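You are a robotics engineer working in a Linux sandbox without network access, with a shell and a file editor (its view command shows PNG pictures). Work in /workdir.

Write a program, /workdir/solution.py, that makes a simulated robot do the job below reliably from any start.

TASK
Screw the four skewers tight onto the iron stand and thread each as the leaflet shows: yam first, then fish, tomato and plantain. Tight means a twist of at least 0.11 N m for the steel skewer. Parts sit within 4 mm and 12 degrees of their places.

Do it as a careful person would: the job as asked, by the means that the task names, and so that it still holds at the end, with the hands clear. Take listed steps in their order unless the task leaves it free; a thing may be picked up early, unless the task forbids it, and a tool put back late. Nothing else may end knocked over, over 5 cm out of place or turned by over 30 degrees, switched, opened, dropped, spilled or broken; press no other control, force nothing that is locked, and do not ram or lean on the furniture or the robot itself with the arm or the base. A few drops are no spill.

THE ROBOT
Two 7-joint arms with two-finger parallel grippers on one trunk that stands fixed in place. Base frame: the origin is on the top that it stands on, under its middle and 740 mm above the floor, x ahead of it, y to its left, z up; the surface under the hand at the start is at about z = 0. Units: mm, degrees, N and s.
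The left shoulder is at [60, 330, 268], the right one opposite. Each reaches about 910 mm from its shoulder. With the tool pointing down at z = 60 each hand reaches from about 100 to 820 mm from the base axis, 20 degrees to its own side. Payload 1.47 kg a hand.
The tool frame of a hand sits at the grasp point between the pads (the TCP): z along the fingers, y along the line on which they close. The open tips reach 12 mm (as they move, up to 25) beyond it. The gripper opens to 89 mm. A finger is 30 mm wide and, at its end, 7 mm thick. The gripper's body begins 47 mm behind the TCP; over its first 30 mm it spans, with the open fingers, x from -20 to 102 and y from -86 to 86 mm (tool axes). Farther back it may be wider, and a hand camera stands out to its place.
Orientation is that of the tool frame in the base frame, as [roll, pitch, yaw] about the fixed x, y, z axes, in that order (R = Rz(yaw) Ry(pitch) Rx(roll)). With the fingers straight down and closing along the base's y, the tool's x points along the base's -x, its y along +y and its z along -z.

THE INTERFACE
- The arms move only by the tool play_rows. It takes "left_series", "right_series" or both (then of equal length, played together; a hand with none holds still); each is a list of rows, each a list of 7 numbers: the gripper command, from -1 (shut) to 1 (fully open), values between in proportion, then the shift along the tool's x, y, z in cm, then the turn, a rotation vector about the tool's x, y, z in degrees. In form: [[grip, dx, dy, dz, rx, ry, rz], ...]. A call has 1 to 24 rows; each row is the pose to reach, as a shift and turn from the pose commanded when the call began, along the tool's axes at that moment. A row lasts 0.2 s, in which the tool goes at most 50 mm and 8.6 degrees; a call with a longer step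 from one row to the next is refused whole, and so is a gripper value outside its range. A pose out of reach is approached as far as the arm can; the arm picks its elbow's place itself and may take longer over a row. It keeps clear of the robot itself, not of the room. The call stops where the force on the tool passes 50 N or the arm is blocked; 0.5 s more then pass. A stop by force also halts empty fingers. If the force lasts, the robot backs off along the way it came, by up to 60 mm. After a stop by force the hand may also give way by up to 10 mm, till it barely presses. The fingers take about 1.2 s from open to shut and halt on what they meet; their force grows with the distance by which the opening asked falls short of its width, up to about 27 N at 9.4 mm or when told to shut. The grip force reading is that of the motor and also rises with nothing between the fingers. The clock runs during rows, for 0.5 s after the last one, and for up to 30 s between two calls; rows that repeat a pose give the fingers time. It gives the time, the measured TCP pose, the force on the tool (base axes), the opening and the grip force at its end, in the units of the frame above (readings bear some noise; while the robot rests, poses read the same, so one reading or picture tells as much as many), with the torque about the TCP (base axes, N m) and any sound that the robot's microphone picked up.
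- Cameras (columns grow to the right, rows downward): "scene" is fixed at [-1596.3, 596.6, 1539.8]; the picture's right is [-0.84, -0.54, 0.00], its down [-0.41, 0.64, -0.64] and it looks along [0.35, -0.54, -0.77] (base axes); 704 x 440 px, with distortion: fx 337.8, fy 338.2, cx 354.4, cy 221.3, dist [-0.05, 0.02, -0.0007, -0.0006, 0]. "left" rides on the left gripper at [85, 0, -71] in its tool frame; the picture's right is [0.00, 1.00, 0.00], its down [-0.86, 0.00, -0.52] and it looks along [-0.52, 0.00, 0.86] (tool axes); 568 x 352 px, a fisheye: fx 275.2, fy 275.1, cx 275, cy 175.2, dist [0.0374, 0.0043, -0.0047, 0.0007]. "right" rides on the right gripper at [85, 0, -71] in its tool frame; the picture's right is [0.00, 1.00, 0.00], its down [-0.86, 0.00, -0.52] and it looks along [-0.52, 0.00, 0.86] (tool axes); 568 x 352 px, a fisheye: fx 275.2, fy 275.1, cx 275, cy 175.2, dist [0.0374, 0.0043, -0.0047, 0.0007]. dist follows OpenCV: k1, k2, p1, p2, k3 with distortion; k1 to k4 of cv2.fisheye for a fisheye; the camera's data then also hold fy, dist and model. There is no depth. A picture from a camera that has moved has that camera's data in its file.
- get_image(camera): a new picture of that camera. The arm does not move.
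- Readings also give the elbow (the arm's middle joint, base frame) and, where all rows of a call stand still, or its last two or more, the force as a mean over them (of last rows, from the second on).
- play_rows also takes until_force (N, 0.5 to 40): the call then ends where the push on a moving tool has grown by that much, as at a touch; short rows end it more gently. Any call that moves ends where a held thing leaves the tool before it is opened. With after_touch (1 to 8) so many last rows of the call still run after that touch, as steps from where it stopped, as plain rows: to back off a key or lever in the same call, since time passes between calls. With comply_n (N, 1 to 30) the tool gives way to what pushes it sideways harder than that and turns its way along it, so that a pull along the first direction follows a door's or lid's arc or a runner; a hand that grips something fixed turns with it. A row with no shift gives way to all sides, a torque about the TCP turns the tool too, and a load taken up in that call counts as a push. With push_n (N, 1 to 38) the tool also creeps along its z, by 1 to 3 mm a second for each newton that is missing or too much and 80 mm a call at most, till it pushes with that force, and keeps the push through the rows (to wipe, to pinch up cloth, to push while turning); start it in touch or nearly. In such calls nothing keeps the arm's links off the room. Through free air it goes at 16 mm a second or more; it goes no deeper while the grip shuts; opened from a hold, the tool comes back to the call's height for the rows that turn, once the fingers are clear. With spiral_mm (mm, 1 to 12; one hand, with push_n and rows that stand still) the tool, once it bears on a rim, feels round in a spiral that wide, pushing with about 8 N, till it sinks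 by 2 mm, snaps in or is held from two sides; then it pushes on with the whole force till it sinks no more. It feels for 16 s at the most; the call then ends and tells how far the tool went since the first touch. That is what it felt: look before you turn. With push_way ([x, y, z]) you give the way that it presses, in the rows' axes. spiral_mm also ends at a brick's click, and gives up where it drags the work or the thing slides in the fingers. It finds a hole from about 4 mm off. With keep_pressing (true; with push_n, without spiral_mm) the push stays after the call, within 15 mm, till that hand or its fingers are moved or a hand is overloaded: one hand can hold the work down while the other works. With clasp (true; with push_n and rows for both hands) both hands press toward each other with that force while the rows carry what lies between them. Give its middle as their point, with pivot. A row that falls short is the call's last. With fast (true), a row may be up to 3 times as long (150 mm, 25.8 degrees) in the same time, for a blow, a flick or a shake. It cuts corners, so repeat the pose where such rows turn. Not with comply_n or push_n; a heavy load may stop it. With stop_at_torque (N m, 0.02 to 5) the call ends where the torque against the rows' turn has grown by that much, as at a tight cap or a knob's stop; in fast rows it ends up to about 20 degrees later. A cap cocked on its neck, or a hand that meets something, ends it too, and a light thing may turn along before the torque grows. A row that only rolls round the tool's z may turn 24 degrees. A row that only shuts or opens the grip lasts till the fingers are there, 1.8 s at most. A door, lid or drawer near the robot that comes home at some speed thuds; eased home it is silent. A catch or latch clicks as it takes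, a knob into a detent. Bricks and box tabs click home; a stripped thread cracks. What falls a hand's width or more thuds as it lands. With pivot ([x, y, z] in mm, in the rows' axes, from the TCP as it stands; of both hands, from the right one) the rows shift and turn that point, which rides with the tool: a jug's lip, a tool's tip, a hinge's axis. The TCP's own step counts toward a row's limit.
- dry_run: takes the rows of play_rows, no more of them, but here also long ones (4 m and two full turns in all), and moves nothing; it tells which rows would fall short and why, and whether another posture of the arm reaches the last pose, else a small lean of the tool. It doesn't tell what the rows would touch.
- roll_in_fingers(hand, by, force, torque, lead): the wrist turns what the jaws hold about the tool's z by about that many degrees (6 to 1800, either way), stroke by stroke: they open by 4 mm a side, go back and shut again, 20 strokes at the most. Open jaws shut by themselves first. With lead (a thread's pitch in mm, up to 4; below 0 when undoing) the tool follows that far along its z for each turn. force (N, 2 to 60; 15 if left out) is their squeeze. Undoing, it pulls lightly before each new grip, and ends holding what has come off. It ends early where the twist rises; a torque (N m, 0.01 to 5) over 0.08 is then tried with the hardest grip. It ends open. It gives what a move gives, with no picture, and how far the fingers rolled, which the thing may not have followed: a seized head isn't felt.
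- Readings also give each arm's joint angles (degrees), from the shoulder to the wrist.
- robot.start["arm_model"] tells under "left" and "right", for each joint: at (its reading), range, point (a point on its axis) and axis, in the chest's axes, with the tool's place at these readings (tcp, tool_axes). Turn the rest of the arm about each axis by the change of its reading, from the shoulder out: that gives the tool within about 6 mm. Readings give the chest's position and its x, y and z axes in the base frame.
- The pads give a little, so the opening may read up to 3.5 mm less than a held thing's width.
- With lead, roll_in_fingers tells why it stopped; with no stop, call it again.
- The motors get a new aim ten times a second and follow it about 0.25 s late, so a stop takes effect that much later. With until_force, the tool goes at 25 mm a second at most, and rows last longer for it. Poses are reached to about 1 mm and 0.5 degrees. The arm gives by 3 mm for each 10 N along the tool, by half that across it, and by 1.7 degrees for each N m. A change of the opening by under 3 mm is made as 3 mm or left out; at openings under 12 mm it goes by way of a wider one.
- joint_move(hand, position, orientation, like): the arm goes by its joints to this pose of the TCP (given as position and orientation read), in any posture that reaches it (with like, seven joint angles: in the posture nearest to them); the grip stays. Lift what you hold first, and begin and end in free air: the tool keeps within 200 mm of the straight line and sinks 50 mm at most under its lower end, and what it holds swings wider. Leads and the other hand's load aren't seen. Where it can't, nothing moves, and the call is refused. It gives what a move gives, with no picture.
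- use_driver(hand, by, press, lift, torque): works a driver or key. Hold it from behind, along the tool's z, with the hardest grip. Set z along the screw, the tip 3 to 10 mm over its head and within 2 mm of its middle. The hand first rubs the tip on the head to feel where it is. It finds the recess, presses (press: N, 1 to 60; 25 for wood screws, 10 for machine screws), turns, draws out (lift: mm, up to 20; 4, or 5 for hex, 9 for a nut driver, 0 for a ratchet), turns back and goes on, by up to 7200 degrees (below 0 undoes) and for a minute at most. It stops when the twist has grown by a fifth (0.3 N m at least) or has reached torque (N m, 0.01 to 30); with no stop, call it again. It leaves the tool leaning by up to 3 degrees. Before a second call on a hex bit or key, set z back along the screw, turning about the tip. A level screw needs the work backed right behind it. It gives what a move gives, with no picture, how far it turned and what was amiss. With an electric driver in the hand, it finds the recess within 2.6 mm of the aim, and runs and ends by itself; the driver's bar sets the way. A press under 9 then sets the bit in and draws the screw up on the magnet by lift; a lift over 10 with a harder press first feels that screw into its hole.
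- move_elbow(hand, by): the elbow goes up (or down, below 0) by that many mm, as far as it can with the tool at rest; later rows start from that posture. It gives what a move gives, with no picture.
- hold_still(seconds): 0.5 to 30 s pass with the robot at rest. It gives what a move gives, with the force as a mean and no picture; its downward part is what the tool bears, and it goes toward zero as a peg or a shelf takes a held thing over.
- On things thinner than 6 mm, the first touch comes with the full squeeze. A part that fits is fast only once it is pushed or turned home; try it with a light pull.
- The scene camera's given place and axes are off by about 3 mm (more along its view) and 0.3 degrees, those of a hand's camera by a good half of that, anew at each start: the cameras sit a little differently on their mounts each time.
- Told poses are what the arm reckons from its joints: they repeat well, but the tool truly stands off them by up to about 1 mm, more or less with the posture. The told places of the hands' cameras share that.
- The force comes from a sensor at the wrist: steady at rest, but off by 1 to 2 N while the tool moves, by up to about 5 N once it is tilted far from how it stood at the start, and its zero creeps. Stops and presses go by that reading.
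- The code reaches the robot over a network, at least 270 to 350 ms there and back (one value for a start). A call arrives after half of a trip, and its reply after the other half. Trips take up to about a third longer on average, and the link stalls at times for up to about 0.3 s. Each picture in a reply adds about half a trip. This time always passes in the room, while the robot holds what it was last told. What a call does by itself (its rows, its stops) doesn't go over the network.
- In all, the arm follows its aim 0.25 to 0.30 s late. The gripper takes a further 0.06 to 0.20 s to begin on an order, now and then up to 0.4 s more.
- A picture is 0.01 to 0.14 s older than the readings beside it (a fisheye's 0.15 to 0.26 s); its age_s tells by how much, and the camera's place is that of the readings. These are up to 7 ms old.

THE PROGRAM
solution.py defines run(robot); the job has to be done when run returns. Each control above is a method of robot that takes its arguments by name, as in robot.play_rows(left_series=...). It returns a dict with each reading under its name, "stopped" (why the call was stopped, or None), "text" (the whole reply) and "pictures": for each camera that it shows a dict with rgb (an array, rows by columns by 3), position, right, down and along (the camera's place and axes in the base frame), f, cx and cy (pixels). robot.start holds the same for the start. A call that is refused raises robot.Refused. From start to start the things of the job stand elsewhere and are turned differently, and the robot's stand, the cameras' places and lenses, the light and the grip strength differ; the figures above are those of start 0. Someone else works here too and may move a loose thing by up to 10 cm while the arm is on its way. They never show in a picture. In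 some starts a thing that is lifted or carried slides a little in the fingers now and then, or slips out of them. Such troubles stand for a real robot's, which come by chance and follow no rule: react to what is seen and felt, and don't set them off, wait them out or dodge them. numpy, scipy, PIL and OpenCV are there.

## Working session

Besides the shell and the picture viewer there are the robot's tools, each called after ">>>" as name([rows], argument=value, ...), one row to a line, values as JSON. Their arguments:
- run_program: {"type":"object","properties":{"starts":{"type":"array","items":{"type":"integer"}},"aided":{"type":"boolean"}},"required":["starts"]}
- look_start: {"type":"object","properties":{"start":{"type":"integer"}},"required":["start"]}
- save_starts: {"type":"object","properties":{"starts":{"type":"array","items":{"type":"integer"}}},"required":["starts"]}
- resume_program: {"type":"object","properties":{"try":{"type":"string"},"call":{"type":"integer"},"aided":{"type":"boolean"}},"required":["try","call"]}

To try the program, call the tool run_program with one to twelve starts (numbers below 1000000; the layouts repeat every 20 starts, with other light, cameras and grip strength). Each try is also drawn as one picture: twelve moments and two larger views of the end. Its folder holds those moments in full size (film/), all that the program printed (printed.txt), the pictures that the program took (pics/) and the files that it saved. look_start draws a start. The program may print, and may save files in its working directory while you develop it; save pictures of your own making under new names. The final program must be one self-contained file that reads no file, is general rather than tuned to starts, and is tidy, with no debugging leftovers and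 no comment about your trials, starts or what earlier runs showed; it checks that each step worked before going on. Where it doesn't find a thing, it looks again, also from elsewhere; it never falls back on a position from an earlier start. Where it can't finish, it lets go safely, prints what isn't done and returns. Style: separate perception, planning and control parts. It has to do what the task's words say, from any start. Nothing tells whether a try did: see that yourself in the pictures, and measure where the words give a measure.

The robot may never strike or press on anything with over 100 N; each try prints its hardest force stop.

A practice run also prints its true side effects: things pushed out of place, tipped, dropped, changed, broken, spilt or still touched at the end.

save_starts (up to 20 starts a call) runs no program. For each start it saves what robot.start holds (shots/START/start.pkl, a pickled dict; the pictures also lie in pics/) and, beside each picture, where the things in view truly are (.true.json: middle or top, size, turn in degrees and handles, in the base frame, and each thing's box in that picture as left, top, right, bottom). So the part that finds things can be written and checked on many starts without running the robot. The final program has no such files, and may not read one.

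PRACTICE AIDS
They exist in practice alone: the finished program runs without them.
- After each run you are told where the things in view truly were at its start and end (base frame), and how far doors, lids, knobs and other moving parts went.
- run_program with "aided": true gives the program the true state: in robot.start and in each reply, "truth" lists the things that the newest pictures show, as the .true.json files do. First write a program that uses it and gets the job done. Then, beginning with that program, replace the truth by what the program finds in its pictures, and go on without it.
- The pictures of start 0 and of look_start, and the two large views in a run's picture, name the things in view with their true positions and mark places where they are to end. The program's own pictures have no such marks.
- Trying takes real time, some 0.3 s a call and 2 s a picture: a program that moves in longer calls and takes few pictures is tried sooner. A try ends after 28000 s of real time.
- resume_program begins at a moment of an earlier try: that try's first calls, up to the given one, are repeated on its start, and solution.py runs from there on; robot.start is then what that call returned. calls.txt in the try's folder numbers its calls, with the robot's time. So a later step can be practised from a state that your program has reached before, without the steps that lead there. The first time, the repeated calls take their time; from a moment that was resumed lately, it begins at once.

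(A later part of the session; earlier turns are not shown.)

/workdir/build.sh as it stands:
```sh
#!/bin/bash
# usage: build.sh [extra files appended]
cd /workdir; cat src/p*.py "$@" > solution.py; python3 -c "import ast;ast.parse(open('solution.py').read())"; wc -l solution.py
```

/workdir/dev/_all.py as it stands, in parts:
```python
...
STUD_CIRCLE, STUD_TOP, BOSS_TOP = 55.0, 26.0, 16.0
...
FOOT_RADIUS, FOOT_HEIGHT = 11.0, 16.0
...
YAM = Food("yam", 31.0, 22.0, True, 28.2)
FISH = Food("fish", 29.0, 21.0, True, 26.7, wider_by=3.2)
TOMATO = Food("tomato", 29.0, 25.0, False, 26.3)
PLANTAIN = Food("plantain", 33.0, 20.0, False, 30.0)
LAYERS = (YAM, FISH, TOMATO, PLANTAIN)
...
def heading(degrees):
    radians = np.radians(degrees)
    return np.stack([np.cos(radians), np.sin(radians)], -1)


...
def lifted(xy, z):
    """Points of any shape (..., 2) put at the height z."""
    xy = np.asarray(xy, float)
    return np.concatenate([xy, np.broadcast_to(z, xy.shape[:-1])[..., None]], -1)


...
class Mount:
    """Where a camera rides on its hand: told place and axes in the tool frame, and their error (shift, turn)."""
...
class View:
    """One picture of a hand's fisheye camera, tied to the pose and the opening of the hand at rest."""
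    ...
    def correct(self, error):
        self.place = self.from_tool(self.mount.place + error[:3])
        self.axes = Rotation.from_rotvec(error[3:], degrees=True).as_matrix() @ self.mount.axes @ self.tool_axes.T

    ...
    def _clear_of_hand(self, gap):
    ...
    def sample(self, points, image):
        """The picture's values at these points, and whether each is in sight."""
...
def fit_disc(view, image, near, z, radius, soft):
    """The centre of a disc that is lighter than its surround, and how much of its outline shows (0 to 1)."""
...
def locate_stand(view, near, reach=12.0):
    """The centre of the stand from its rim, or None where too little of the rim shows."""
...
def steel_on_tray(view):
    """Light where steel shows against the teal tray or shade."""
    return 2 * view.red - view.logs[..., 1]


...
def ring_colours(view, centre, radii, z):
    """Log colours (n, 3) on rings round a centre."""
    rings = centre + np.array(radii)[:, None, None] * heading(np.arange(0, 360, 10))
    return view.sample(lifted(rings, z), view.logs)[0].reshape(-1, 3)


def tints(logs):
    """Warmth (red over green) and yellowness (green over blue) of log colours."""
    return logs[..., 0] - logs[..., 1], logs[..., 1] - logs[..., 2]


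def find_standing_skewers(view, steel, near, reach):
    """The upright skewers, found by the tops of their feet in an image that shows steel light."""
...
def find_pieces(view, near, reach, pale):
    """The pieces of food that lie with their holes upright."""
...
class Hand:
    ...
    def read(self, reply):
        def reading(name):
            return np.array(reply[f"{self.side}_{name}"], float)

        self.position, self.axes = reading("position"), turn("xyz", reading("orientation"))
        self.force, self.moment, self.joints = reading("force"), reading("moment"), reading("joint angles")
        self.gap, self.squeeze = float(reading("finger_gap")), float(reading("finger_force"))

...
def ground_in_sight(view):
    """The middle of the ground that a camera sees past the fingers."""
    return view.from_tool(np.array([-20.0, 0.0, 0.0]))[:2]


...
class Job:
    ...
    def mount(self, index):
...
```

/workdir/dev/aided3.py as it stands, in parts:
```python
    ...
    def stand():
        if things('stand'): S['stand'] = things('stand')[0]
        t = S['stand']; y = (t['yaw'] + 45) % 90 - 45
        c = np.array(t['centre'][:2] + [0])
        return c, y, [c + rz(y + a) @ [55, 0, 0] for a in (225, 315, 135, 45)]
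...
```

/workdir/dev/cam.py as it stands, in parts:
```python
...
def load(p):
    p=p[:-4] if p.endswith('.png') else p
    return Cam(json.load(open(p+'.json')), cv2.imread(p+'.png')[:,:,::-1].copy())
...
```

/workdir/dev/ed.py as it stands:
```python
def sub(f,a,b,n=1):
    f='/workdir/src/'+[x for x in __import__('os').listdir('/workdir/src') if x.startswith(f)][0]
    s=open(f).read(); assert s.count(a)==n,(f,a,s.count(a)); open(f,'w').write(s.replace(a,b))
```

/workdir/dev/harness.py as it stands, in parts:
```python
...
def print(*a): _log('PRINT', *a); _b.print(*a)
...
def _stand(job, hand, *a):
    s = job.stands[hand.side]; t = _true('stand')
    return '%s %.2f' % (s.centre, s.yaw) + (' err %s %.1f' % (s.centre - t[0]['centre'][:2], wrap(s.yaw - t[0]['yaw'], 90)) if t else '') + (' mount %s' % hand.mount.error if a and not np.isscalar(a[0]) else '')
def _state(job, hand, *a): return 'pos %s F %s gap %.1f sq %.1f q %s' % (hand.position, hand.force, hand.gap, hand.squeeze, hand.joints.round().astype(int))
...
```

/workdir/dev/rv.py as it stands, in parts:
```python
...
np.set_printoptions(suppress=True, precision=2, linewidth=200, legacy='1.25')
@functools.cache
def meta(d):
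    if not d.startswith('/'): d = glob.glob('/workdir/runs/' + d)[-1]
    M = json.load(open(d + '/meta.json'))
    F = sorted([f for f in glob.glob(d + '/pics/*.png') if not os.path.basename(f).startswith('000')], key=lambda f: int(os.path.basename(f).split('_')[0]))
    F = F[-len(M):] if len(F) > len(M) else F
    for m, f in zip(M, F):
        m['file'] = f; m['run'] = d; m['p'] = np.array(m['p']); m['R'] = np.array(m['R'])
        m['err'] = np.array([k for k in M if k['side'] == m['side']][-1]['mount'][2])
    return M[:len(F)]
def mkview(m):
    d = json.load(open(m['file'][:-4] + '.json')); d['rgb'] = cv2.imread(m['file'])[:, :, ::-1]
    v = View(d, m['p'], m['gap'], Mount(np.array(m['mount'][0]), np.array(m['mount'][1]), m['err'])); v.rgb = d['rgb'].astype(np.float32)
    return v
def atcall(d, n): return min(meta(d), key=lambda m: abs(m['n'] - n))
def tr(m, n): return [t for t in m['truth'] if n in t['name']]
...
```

View /workdir/pics/a.png

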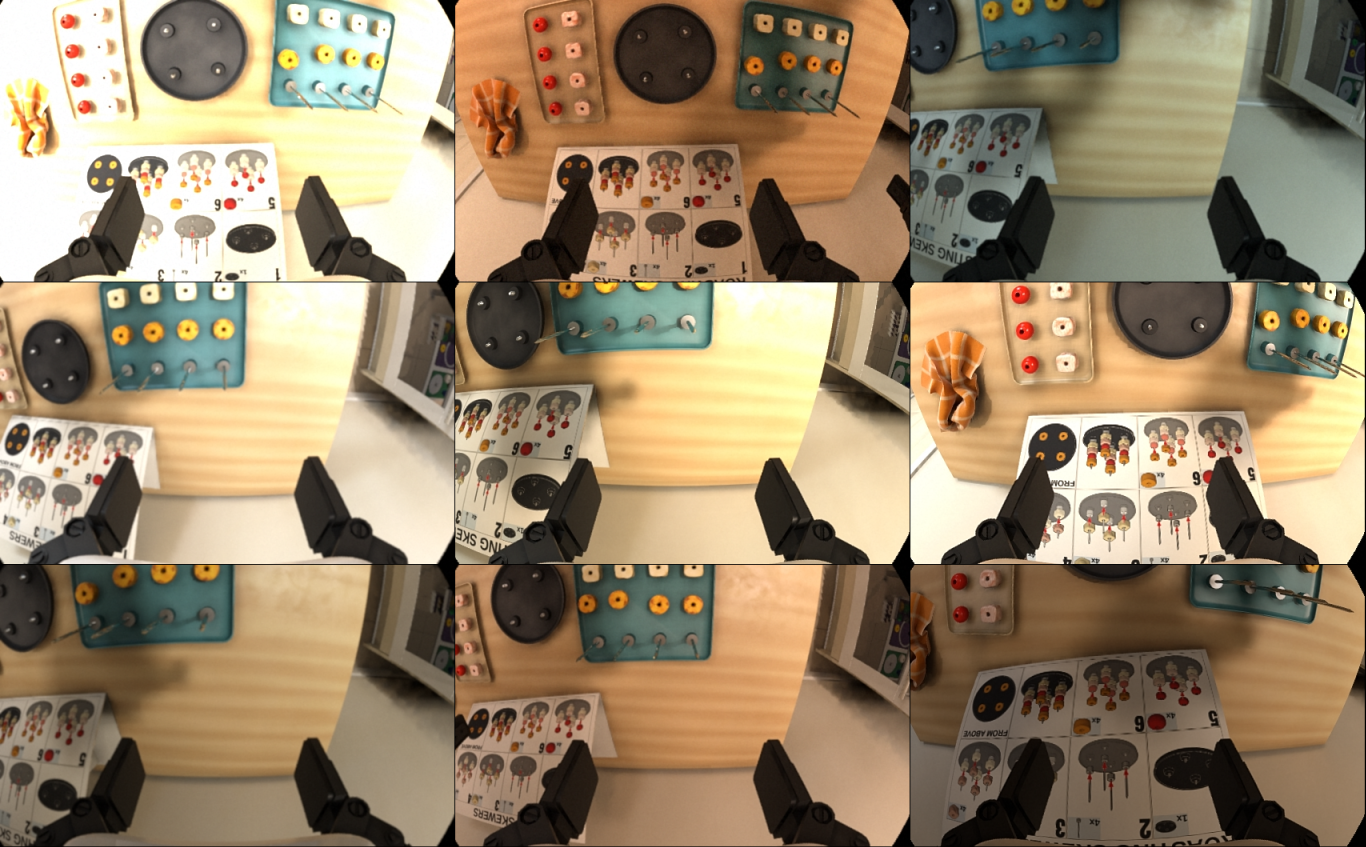

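```bash
cd /workdir; cat > /tmp/p.py <<'E'
import pickle, numpy as np
import cv2
np.set_printoptions(suppress=True,precision=2,linewidth=200)
rows,dish=pickle.load(open('/tmp/col.pkl','rb'))
D={}
for k,c in dish.items():
    if len(c):
        l=np.log(c+6).mean(0); D[k]=(l[0]-l[1],l[1]-l[2],c.mean())
for side,f in (('left','yam'),('left','plantain'),('right','fish'),('right','tomato')):
    print(side,'dish median',np.median([v for k,v in D.items() if k[1]==side],0))
    X=[];Y=[]
    for k in D:
        R=np.array([r[5:] for r in rows if (r[0],r[1])==k and r[4]==f and k[1]==side and r[5]<np.log(215)])
        if len(R)>3: X.append(D[k]); Y.append(np.median(R[:,1:3],0))
    X=np.array(X);Y=np.array(Y)
    for j,n in enumerate('wy'):
        p=np.polyfit(X[:,j],Y[:,j],1); print(f,n,p,'sd before %.3f after %.3f'%(Y[:,j].std(),(Y[:,j]-np.polyval(p,X[:,j])).std()))
for s in ('533','509','510'):
    R=np.array([r[5:] for r in rows if r[0]==s and r[1]=='left' and r[4]=='yam']); red=np.exp(R[:,0])-6
    print(s,np.round(D[s,'left'],2))
    for a,b in ((0,150),(150,190),(190,220),(220,240),(240,250),(250,256)):
        m=(red>=a)&(red<b)
        if m.any(): print('  ',a,b,m.sum(),np.median(R[m,1:3],0),R[m,1:3].min(0))
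E
python3 /tmp/p.py
```

```text
left dish median [ 0.07  0.1  28.55]
yam w [0.84 0.05] sd before 0.042 after 0.012
yam y [0.91 0.21] sd before 0.044 after 0.018
left dish median [ 0.07  0.1  28.55]
plantain w [0.92 0.31] sd before 0.056 after 0.032
plantain y [1.63 0.98] sd before 0.179 after 0.163
right dish median [ 0.07  0.08 45.45]
fish w [0.81 0.14] sd before 0.032 after 0.015
fish y [0.81 0.09] sd before 0.036 after 0.009
right dish median [ 0.07  0.08 45.45]
tomato w [0.4  1.18] sd before 0.100 after 0.099
tomato y [1.   0.29] sd before 0.050 after 0.024
533 [ 0.33  0.28 19.31]
   0 150 2 [0.33 0.48] [0.33 0.48]
   150 190 63 [0.33 0.48] [0.31 0.44]
   190 220 12 [0.28 0.41] [0.28 0.4 ]
   220 240 34 [0.27 0.39] [0.25 0.32]
   240 250 38 [0.26 0.35] [0.25 0.32]
   250 256 308 [0.21 0.33] [0.09 0.3 ]
509 [-0.03 -0.01 24.81]
   0 150 5 [0.05 0.26] [0.04 0.22]
   150 190 33 [0.02 0.2 ] [0.01 0.17]
   190 220 9 [0.01 0.17] [0.01 0.17]
510 [ 0.15  0.15 22.63]
   0 150 8 [0.19 0.39] [0.18 0.37]
   150 190 4 [0.18 0.36] [0.18 0.35]
   190 220 13 [0.15 0.32] [0.14 0.31]
   220 240 8 [0.13 0.28] [0.13 0.27]
```

```bash
cd /workdir; cat > /tmp/p.py <<'E'
import pickle, numpy as np
np.set_printoptions(suppress=True,precision=2,linewidth=200)
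rows,dish=pickle.load(open('/tmp/col.pkl','rb'))
D={}
for k,c in dish.items():
    if len(c):
        l=np.log(c+6).mean(0); D[k]=np.array((l[0]-l[1]-0.07,l[1]-l[2]-0.09))
rows=[r for r in rows if (r[0],r[1]) in D]
name=np.array([r[4] for r in rows]); S=np.array([r[0] for r in rows]); side=np.array([r[1] for r in rows])
R=np.array([r[5:] for r in rows]); C=np.array([D[r[0],r[1]] for r in rows])
gl=(np.exp(R[:,0])/261)**4
for k,fade in ((0,0),(0.85,0),(0.85,0.3),(0.85,0.5),(0.9,0.4)):
    T=R[:,1:3]-k*C*(1-fade*gl)[:,None]
    m=T.sum(1)-(0.85-0.37*gl)
    P=[0,0.1,1,50,99,99.9,100]
    print(k,fade)
    for f in ('yam','fish','plantain'):
        i=name==f
        print('  %8s'%f,'margin',np.percentile(m[i],P),'w',np.percentile(T[i,0],P),'y',np.percentile(T[i,1],P))
E
python3 /tmp/p.py; grep -h shows_on runs/0{21,25,36,39,49}_*/log.txt | awk '{f=$4; v=$NF; print f, v}' | sort -k1,1 -k2,2n | awk '{a[$1]=a[$1]" "$2; n[$1]++} END{for(k in a) print k, n[k], substr(a[k],1,150)}'
```

```text
0 0
       yam margin [-0.59 -0.57 -0.52 -0.25  0.12  0.15  0.18] w [-0.    0.    0.    0.11  0.32  0.34  0.34] y [0.05 0.09 0.15 0.3  0.47 0.49 0.49]
      fish margin [-0.7  -0.66 -0.6  -0.33 -0.15 -0.11 -0.1 ] w [0.01 0.01 0.05 0.19 0.28 0.28 0.28] y [0.01 0.01 0.04 0.16 0.22 0.25 0.26]
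  plantain margin [0.01 0.02 0.14 0.64 1.5  1.58 1.59] w [0.07 0.09 0.14 0.34 0.63 0.68 0.68] y [0.39 0.44 0.51 0.93 1.6  1.63 1.65]
0.85 0
       yam margin [-0.51 -0.47 -0.43 -0.31 -0.16 -0.11 -0.09] w [-0.13 -0.11 -0.05  0.08  0.13  0.14  0.15] y [0.07 0.09 0.13 0.27 0.34 0.36 0.38]
      fish margin [-0.51 -0.5  -0.46 -0.34 -0.19 -0.15 -0.13] w [-0.    0.01  0.06  0.19  0.24  0.25  0.26] y [0.06 0.07 0.08 0.16 0.19 0.21 0.22]
  plantain margin [-0.06  0.01  0.11  0.59  1.16  1.21  1.22] w [0.02 0.07 0.1  0.31 0.45 0.47 0.48] y [0.39 0.42 0.47 0.92 1.47 1.51 1.56]
0.85 0.3
       yam margin [-0.5  -0.46 -0.43 -0.29 -0.13 -0.1  -0.09] w [-0.06 -0.04 -0.03  0.09  0.13  0.14  0.15] y [0.07 0.09 0.13 0.27 0.34 0.36 0.38]
      fish margin [-0.52 -0.5  -0.47 -0.34 -0.18 -0.15 -0.14] w [0.   0.01 0.06 0.19 0.25 0.25 0.26] y [0.06 0.06 0.08 0.16 0.2  0.21 0.22]
  plantain margin [-0.05  0.02  0.13  0.6   1.2   1.31  1.32] w [0.03 0.08 0.13 0.32 0.46 0.47 0.48] y [0.39 0.42 0.49 0.92 1.48 1.52 1.57]
0.85 0.5
       yam margin [-0.49 -0.46 -0.43 -0.29 -0.08 -0.04 -0.02] w [-0.02 -0.02 -0.01  0.09  0.14  0.15  0.16] y [0.07 0.09 0.14 0.28 0.34 0.36 0.38]
      fish margin [-0.52 -0.5  -0.47 -0.34 -0.18 -0.14 -0.13] w [0.   0.02 0.06 0.19 0.25 0.25 0.26] y [0.05 0.06 0.07 0.16 0.2  0.21 0.22]
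  plantain margin [-0.04  0.02  0.15  0.6   1.24  1.37  1.4 ] w [0.04 0.08 0.13 0.32 0.46 0.48 0.48] y [0.39 0.42 0.49 0.92 1.49 1.52 1.57]
0.9 0.4
       yam margin [-0.5  -0.46 -0.43 -0.29 -0.12 -0.09 -0.07] w [-0.05 -0.03 -0.02  0.09  0.13  0.14  0.15] y [0.07 0.09 0.13 0.27 0.34 0.36 0.38]
      fish margin [-0.51 -0.5  -0.47 -0.34 -0.18 -0.14 -0.14] w [0.   0.01 0.06 0.19 0.25 0.25 0.26] y [0.05 0.06 0.08 0.16 0.2  0.21 0.22]
  plantain margin [-0.04  0.02  0.14  0.6   1.2   1.32  1.35] w [0.04 0.08 0.13 0.32 0.45 0.47 0.48] y [0.39 0.42 0.49 0.92 1.48 1.52 1.57]
(yam, 199  0.00 0.00 0.90 0.92 0.93 0.96 0.96 0.99 0.99 0.99 0.99 0.99 0.99 0.99 0.99 0.99 0.99 0.99 1.00 1.00 1.00 1.00 1.00 1.00 1.00 1.00 1.00 1.00 1.00 1.00
(plantain, 194  0.75 0.77 0.77 0.79 0.81 0.82 0.83 0.84 0.85 0.85 0.86 0.88 0.88 0.91 0.91 0.93 0.93 0.94 0.94 0.94 0.95 0.95 0.95 0.96 0.96 0.96 0.96 0.97 0.97 0.97
(tomato, 204  0.00 0.00 0.00 0.00 0.00 0.00 0.00 0.00 0.02 0.02 0.84 0.85 0.86 0.87 0.87 0.87 0.87 0.87 0.87 0.88 0.88 0.88 0.88 0.88 0.88 0.88 0.88 0.88 0.88 0.89
(fish, 197  0.95 0.95 0.96 0.97 0.97 0.97 0.98 0.98 0.98 0.98 0.98 0.98 0.98 0.98 0.98 0.98 0.98 0.98 0.98 0.99 0.99 0.99 0.99 0.99 0.99 0.99 0.99 0.99 0.99 0.99
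```

```bash
cd /workdir; cat >> /tmp/p.py <<'E'
print()
T=R[:,1:3]-0.85*C*(1-0.3*gl)[:,None]
red=np.exp(R[:,0])-6; green=np.exp(R[:,0]-R[:,1])-6
for lab,lev in (('red',red),('green',green)):
  for a,b in ((0,80),(80,120),(120,160),(160,190),(190,210),(210,225),(225,240),(240,250),(250,256)):
    m=(lev>=a)&(lev<b); o=''
    for f in ('yam','fish','plantain'):
        i=m&(name==f)
        if i.any(): o+='  %s %4d y %s'%(f[:3],i.sum(),np.percentile(T[i,1],[0,50,100]))
    print(lab,a,b,o)
E
python3 /tmp/p.py | tail -18; grep -E "shows_on.*-> 0\.[0-5]" runs/0{21,25,36,39,49}_*/log.txt | cut -c1-120
```

```text
red 0 80 
red 80 120   yam    3 y [0.33 0.33 0.35]  pla   14 y [0.92 1.26 1.53]
red 120 160   yam  156 y [0.27 0.32 0.38]  fis   44 y [0.13 0.17 0.21]  pla  285 y [0.84 1.42 1.55]
red 160 190   yam  659 y [0.21 0.3  0.36]  fis  494 y [0.11 0.17 0.22]  pla  549 y [0.62 1.14 1.49]
red 190 210   yam  766 y [0.19 0.29 0.35]  fis 1042 y [0.09 0.16 0.2 ]  pla  791 y [0.55 0.94 1.57]
red 210 225   yam  713 y [0.13 0.28 0.33]  fis  620 y [0.08 0.16 0.21]  pla  683 y [0.44 0.9  1.52]
red 225 240   yam  687 y [0.12 0.26 0.33]  fis  347 y [0.07 0.14 0.19]  pla  631 y [0.4  0.8  1.49]
red 240 250   yam  333 y [0.13 0.23 0.32]  fis  131 y [0.06 0.13 0.19]  pla  405 y [0.4  0.76 1.49]
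red 250 256   yam  718 y [0.07 0.21 0.31]  fis   95 y [0.06 0.12 0.17]  pla  863 y [0.39 0.69 1.48]
green 0 80   pla   63 y [0.92 1.45 1.53]
green 80 120   yam   71 y [0.3  0.33 0.38]  fis   10 y [0.17 0.18 0.21]  pla  521 y [0.77 1.37 1.55]
green 120 160   yam  457 y [0.26 0.31 0.37]  fis  956 y [0.11 0.17 0.22]  pla 1883 y [0.55 1.01 1.57]
green 160 190   yam 1213 y [0.19 0.29 0.35]  fis 1226 y [0.09 0.16 0.21]  pla 1193 y [0.44 0.76 1.45]
green 190 210   yam 1164 y [0.14 0.27 0.33]  fis  390 y [0.07 0.13 0.19]  pla  427 y [0.4  0.65 1.24]
green 210 225   yam  554 y [0.12 0.24 0.33]  fis  126 y [0.07 0.12 0.17]  pla  115 y [0.39 0.55 0.92]
green 225 240   yam  310 y [0.12 0.21 0.3 ]  fis   39 y [0.06 0.1  0.15]  pla   19 y [0.41 0.53 1.01]
green 240 250   yam  130 y [0.15 0.19 0.31]  fis   21 y [0.06 0.09 0.13]
green 250 256   yam  136 y [0.07 0.16 0.26]  fis    5 y [0.06 0.06 0.11]
runs/036_start507/log.txt:1152.2 #621 shows_on_skewer (tomato, [ 222.6 -213.1], 100.00) -> 0.00 
runs/036_start507/log.txt:1156.0 #623 shows_on_skewer (tomato, [ 222.6 -213.1], 100.00) -> 0.00 
runs/036_start507/log.txt:1286.3 #707 shows_on_skewer (tomato, [ 222.6 -213.1], 100.00) -> 0.00 
runs/036_start507/log.txt:1290.2 #709 shows_on_skewer (tomato, [ 222.6 -213.1], 100.00) -> 0.00 
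runs/036_start507/log.txt:1368.4 #759 shows_on_skewer (tomato, [ 222.6 -213.1], 100.00) -> 0.02 
runs/036_start507/log.txt:1372.4 #761 shows_on_skewer (tomato, [ 222.6 -213.1], 100.00) -> 0.00 
runs/036_start507/log.txt:1482.6 #830 shows_on_skewer (tomato, [ 222.6 -213.1], 100.00) -> 0.02 
runs/036_start507/log.txt:1486.4 #832 shows_on_skewer (tomato, [ 222.6 -213.1], 100.00) -> 0.00 
runs/036_start507/log.txt:1598.4 #901 shows_on_skewer (tomato, [ 299.8 -222.9], 100.00) -> 0.00 
runs/036_start507/log.txt:1602.4 #903 shows_on_skewer (tomato, [ 299.8 -222.9], 100.00) -> 0.00 
runs/049_start533/log.txt:1769.2 #1084 shows_on_skewer (yam, [ 319.  -161.7], 54.00) -> 0.00 
runs/049_start533/log.txt:1774.2 #1087 shows_on_skewer (yam, [ 319.  -161.7], 54.00) -> 0.00 
```

```bash
cd /workdir; cp -r src dev/src_049; cat > /tmp/e.py <<'E'
from ed import sub
sub('p1','''    """Where a camera rides on its hand: told place and axes in the tool frame, and their error (shift, turn)."""
    place: np.ndarray
    axes: np.ndarray
    error: np.ndarray = field(default_factory=lambda: np.zeros(6))
''','''    """A camera on its hand: told place and axes in the tool frame, their error (shift, turn), its colour cast."""
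    place: np.ndarray
    axes: np.ndarray
    error: np.ndarray = field(default_factory=lambda: np.zeros(6))
    cast: np.ndarray = field(default_factory=lambda: np.zeros(3, np.float32))


def glare(logs):
    """How near log values are to burning out (0 to 1)."""
    return (np.exp(logs) / 261) ** 4
''')
sub('p1','''        self.logs = np.log(cv2.GaussianBlur(rgb, (0, 0), 0.7) + 6)
        self.red = np.ascontiguousarray(self.logs[..., 0])
''','''        self.raw = np.log(cv2.GaussianBlur(rgb, (0, 0), 0.7) + 6)
        self.red = np.ascontiguousarray(self.raw[..., 0])
''')
sub('p1','''        self.correct(mount.error)
        self.clear = self._clear_of_hand(gap)
''','''        self.correct(mount.error)
        self.balance(mount.cast)
        self.clear = self._clear_of_hand(gap)

    def balance(self, cast):
        self.logs = self.raw - cast * (1 - 0.3 * glare(self.red))[..., None]
''')
sub('p2','''def stud_shine(view, studs):''','''def ring_colours(view, centre, radii, z):
    """Log colours (n, 3) on rings round a centre."""
    rings = centre + np.array(radii)[:, None, None] * heading(np.arange(0, 360, 10))
    return view.sample(lifted(rings, z), view.logs)[0].reshape(-1, 3)


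def colour_cast(views, centre):
    """What to take off a camera's log colours so that the dish shows the colour of iron."""
    rings = lifted(centre + np.arange(5.0, 36.0, 10.0)[:, None, None] * heading(np.arange(0, 360, 5)), 6.0)
    dish = np.mean([view.sample(rings, view.raw)[0] for view in views], (0, 1, 2))
    return np.float32(0.85 * (dish - dish[0] - IRON_COLOUR))


def stud_shine(view, studs):''')
sub('p3','''def ring_colours(view, centre, radii, z):
    """Log colours (n, 3) on rings round a centre."""
    rings = centre + np.array(radii)[:, None, None] * heading(np.arange(0, 360, 10))
    return view.sample(lifted(rings, z), view.logs)[0].reshape(-1, 3)


''','')
sub('p0','''STUD_CIRCLE, STUD_TOP, BOSS_TOP = 55.0, 26.0, 16.0
''','''STUD_CIRCLE, STUD_TOP, BOSS_TOP = 55.0, 26.0, 16.0
IRON_COLOUR = np.array([0.0, -0.07, -0.16])  # The logs of red, green and blue over red, in an average camera.
''')
sub('p2','''    """Whether a skewer's foot shows on a stud, though the stand may have turned a little."""
    def shows(turned):
        stud = replace(stand, yaw=stand.yaw + turned).stud(index)
        return np.mean([fit_disc(view, view.red, stud, BOSS_TOP + FOOT_HEIGHT + 1.5, FOOT_RADIUS, 0.25)[1]
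                        for view in views])

    return max(shows(turned) for turned in (-5.0, 0.0, 5.0)) > 0.78
''','''    """Whether a skewer's bright foot shows on a stud, though the stand may have turned a little."""
    def brightness(view, stud):
        foot = ring_colours(view, stud, [6.0, 8.0], BOSS_TOP + FOOT_HEIGHT + 1.5)
        return np.median(foot[:, 0]) - np.median(ring_colours(view, stud, [22.0, 25.0], 6.0)[:, 0])

    studs = [replace(stand, yaw=stand.yaw + turned).stud(index) for turned in (-5.0, 0.0, 5.0)]
    return max(np.mean([brightness(view, stud) for view in views]) for stud in studs) > 0.4
''')
sub('p3','''    if np.mean(np.abs(logs[:, 0] - red) < 0.4) < 0.88 or warmth < -0.05 or yellowness < 0:
        return None, 0.0
    glare = (np.exp(red) / 261) ** 4
    marbling = np.percentile(warmths, 90) - np.percentile(warmths, 10)
    return PLANTAIN if warmth + yellowness > 0.85 - 0.37 * glare else pale, float(warmth + 2 * marbling - yellowness)
''','''    if np.mean(np.abs(logs[:, 0] - red) < 0.4) < 0.88 or min(warmth + 0.05, yellowness) < -0.08 * glare(red):
        return None, 0.0
    marbling = np.percentile(warmths, 90) - np.percentile(warmths, 10)
    return PLANTAIN if yellowness > 0.48 - 0.13 * glare(red) else pale, float(warmth + 2 * marbling - yellowness)
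''')
sub('p3','''    warmth, yellowness = tints(logs)
    if food is TOMATO:
        return warmth > 0.9
    if food is PLANTAIN:
        return (yellowness > 0.6) & (warmth > 0.1) & (warmth < 0.85)
    if food is FISH:
        return (warmth > 0.03) & (warmth < 0.7) & (yellowness < warmth + 0.1)
    return (warmth > -0.05) & (warmth < 0.3) & (yellowness > warmth + 0.1) & (yellowness < 0.6)
''','''    warmth, yellowness = tints(logs)
    slack = 0.2 * glare(logs[:, 0])
    if food is TOMATO:
        return warmth > 0.9 - slack
    if food is PLANTAIN:
        return (yellowness > 0.6 - slack) & (warmth > 0.1 - slack) & (warmth < 0.85)
    if food is FISH:
        return (warmth > 0.03 - slack) & (warmth < 0.7) & (yellowness < warmth + 0.1)
    return (warmth > -0.05 - slack) & (warmth < 0.3) & (yellowness > warmth + 0.1 - slack) & (yellowness < 0.6)
''')
sub('p6','''                hand.mount.error, centre = fit
''','''                hand.mount.error, centre = fit
                hand.mount.cast = colour_cast(views, centre)
''')
sub('p6','''                view.correct(hand.mount.error)
''','''                view.correct(hand.mount.error)
                view.balance(hand.mount.cast)
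''')
E
cd dev; PYTHONPATH=. python3 /tmp/e.py
python3 - <<'E'
import re
h=open('harness.py').read()
h=h.replace("(' mount %s' % hand.mount.error if","(' mount %s cast %s' % (hand.mount.error, [round(float(c), 2) for c in hand.mount.cast]) if")
open('harness.py','w').write(h)
r=open('rv.py').read()
r=r.replace('''def mkview(m):
    d = json.load(open(m['file'][:-4] + '.json')); d['rgb'] = cv2.imread(m['file'])[:, :, ::-1]
    v = View(d, m['p'], m['gap'], Mount(np.array(m['mount'][0]), np.array(m['mount'][1]), m['err'])); v.rgb = d['rgb'].astype(np.float32)
    return v
''','''@functools.cache
def castof(run, side):
    V = [mkview(m, False) for m in meta(run) if m['side'] == side and m.get('tag') == 'calibrate'][:4]
    c = locate_stand(V[2], V[2].tcp[:2], 25.) if len(V) > 2 else None
    return np.zeros(3, np.float32) if c is None else colour_cast(V, c)
def mkview(m, cast=True):
    d = json.load(open(m['file'][:-4] + '.json')); d['rgb'] = cv2.imread(m['file'])[:, :, ::-1]
    v = View(d, m['p'], m['gap'], Mount(np.array(m['mount'][0]), np.array(m['mount'][1]), m['err'])); v.rgb = d['rgb'].astype(np.float32)
    if cast: v.balance(castof(m['run'], m['side']))
    return v
''')
open('rv.py','w').write(r)
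E
cat > t43.py <<'E'
from rv import *
for d in sys.argv[1:]:
    M=meta(d)
    for side in ('left','right'):
        print(d,side,castof(M[0]['run'],side))
        for m in [m for m in M if m['tag']=='survey_views' and m['side']==side][:8]:
            v=mkview(m); P=find_pieces(v,ground_in_sight(v),220,YAM if side=='left' else FISH); S=find_standing_skewers(v,steel_on_tray(v),ground_in_sight(v),220)
            print(m['n'],{f.name:sum(p.food is f for p in P) for f in LAYERS},len(S))
E
python3 t43.py 049_start533; cd ..; ./build.sh dev/harness.py; awk 'length>120' src/*.py
```

```text
049_start533 left [ 0.   -0.22 -0.38]
20 {'yam': 2, 'fish': 0, 'tomato': 0, 'plantain': 2} 2
22 {'yam': 4, 'fish': 0, 'tomato': 0, 'plantain': 4} 4
50 {'yam': 2, 'fish': 0, 'tomato': 0, 'plantain': 2} 2
52 {'yam': 4, 'fish': 0, 'tomato': 0, 'plantain': 4} 3
54 {'yam': 0, 'fish': 0, 'tomato': 0, 'plantain': 0} 1
56 {'yam': 3, 'fish': 0, 'tomato': 0, 'plantain': 3} 1
58 {'yam': 4, 'fish': 0, 'tomato': 0, 'plantain': 4} 3
60 {'yam': 4, 'fish': 0, 'tomato': 0, 'plantain': 4} 2
049_start533 right [ 0.   -0.04 -0.05]
4 {'yam': 0, 'fish': 4, 'tomato': 4, 'plantain': 0} 0
6 {'yam': 0, 'fish': 4, 'tomato': 3, 'plantain': 0} 0
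8 {'yam': 0, 'fish': 1, 'tomato': 0, 'plantain': 1} 0
35 {'yam': 0, 'fish': 4, 'tomato': 4, 'plantain': 0} 0
37 {'yam': 0, 'fish': 3, 'tomato': 2, 'plantain': 0} 0
39 {'yam': 0, 'fish': 1, 'tomato': 0, 'plantain': 1} 1
41 {'yam': 0, 'fish': 3, 'tomato': 4, 'plantain': 0} 0
43 {'yam': 0, 'fish': 4, 'tomato': 3, 'plantain': 0} 0
1729 solution.py
```

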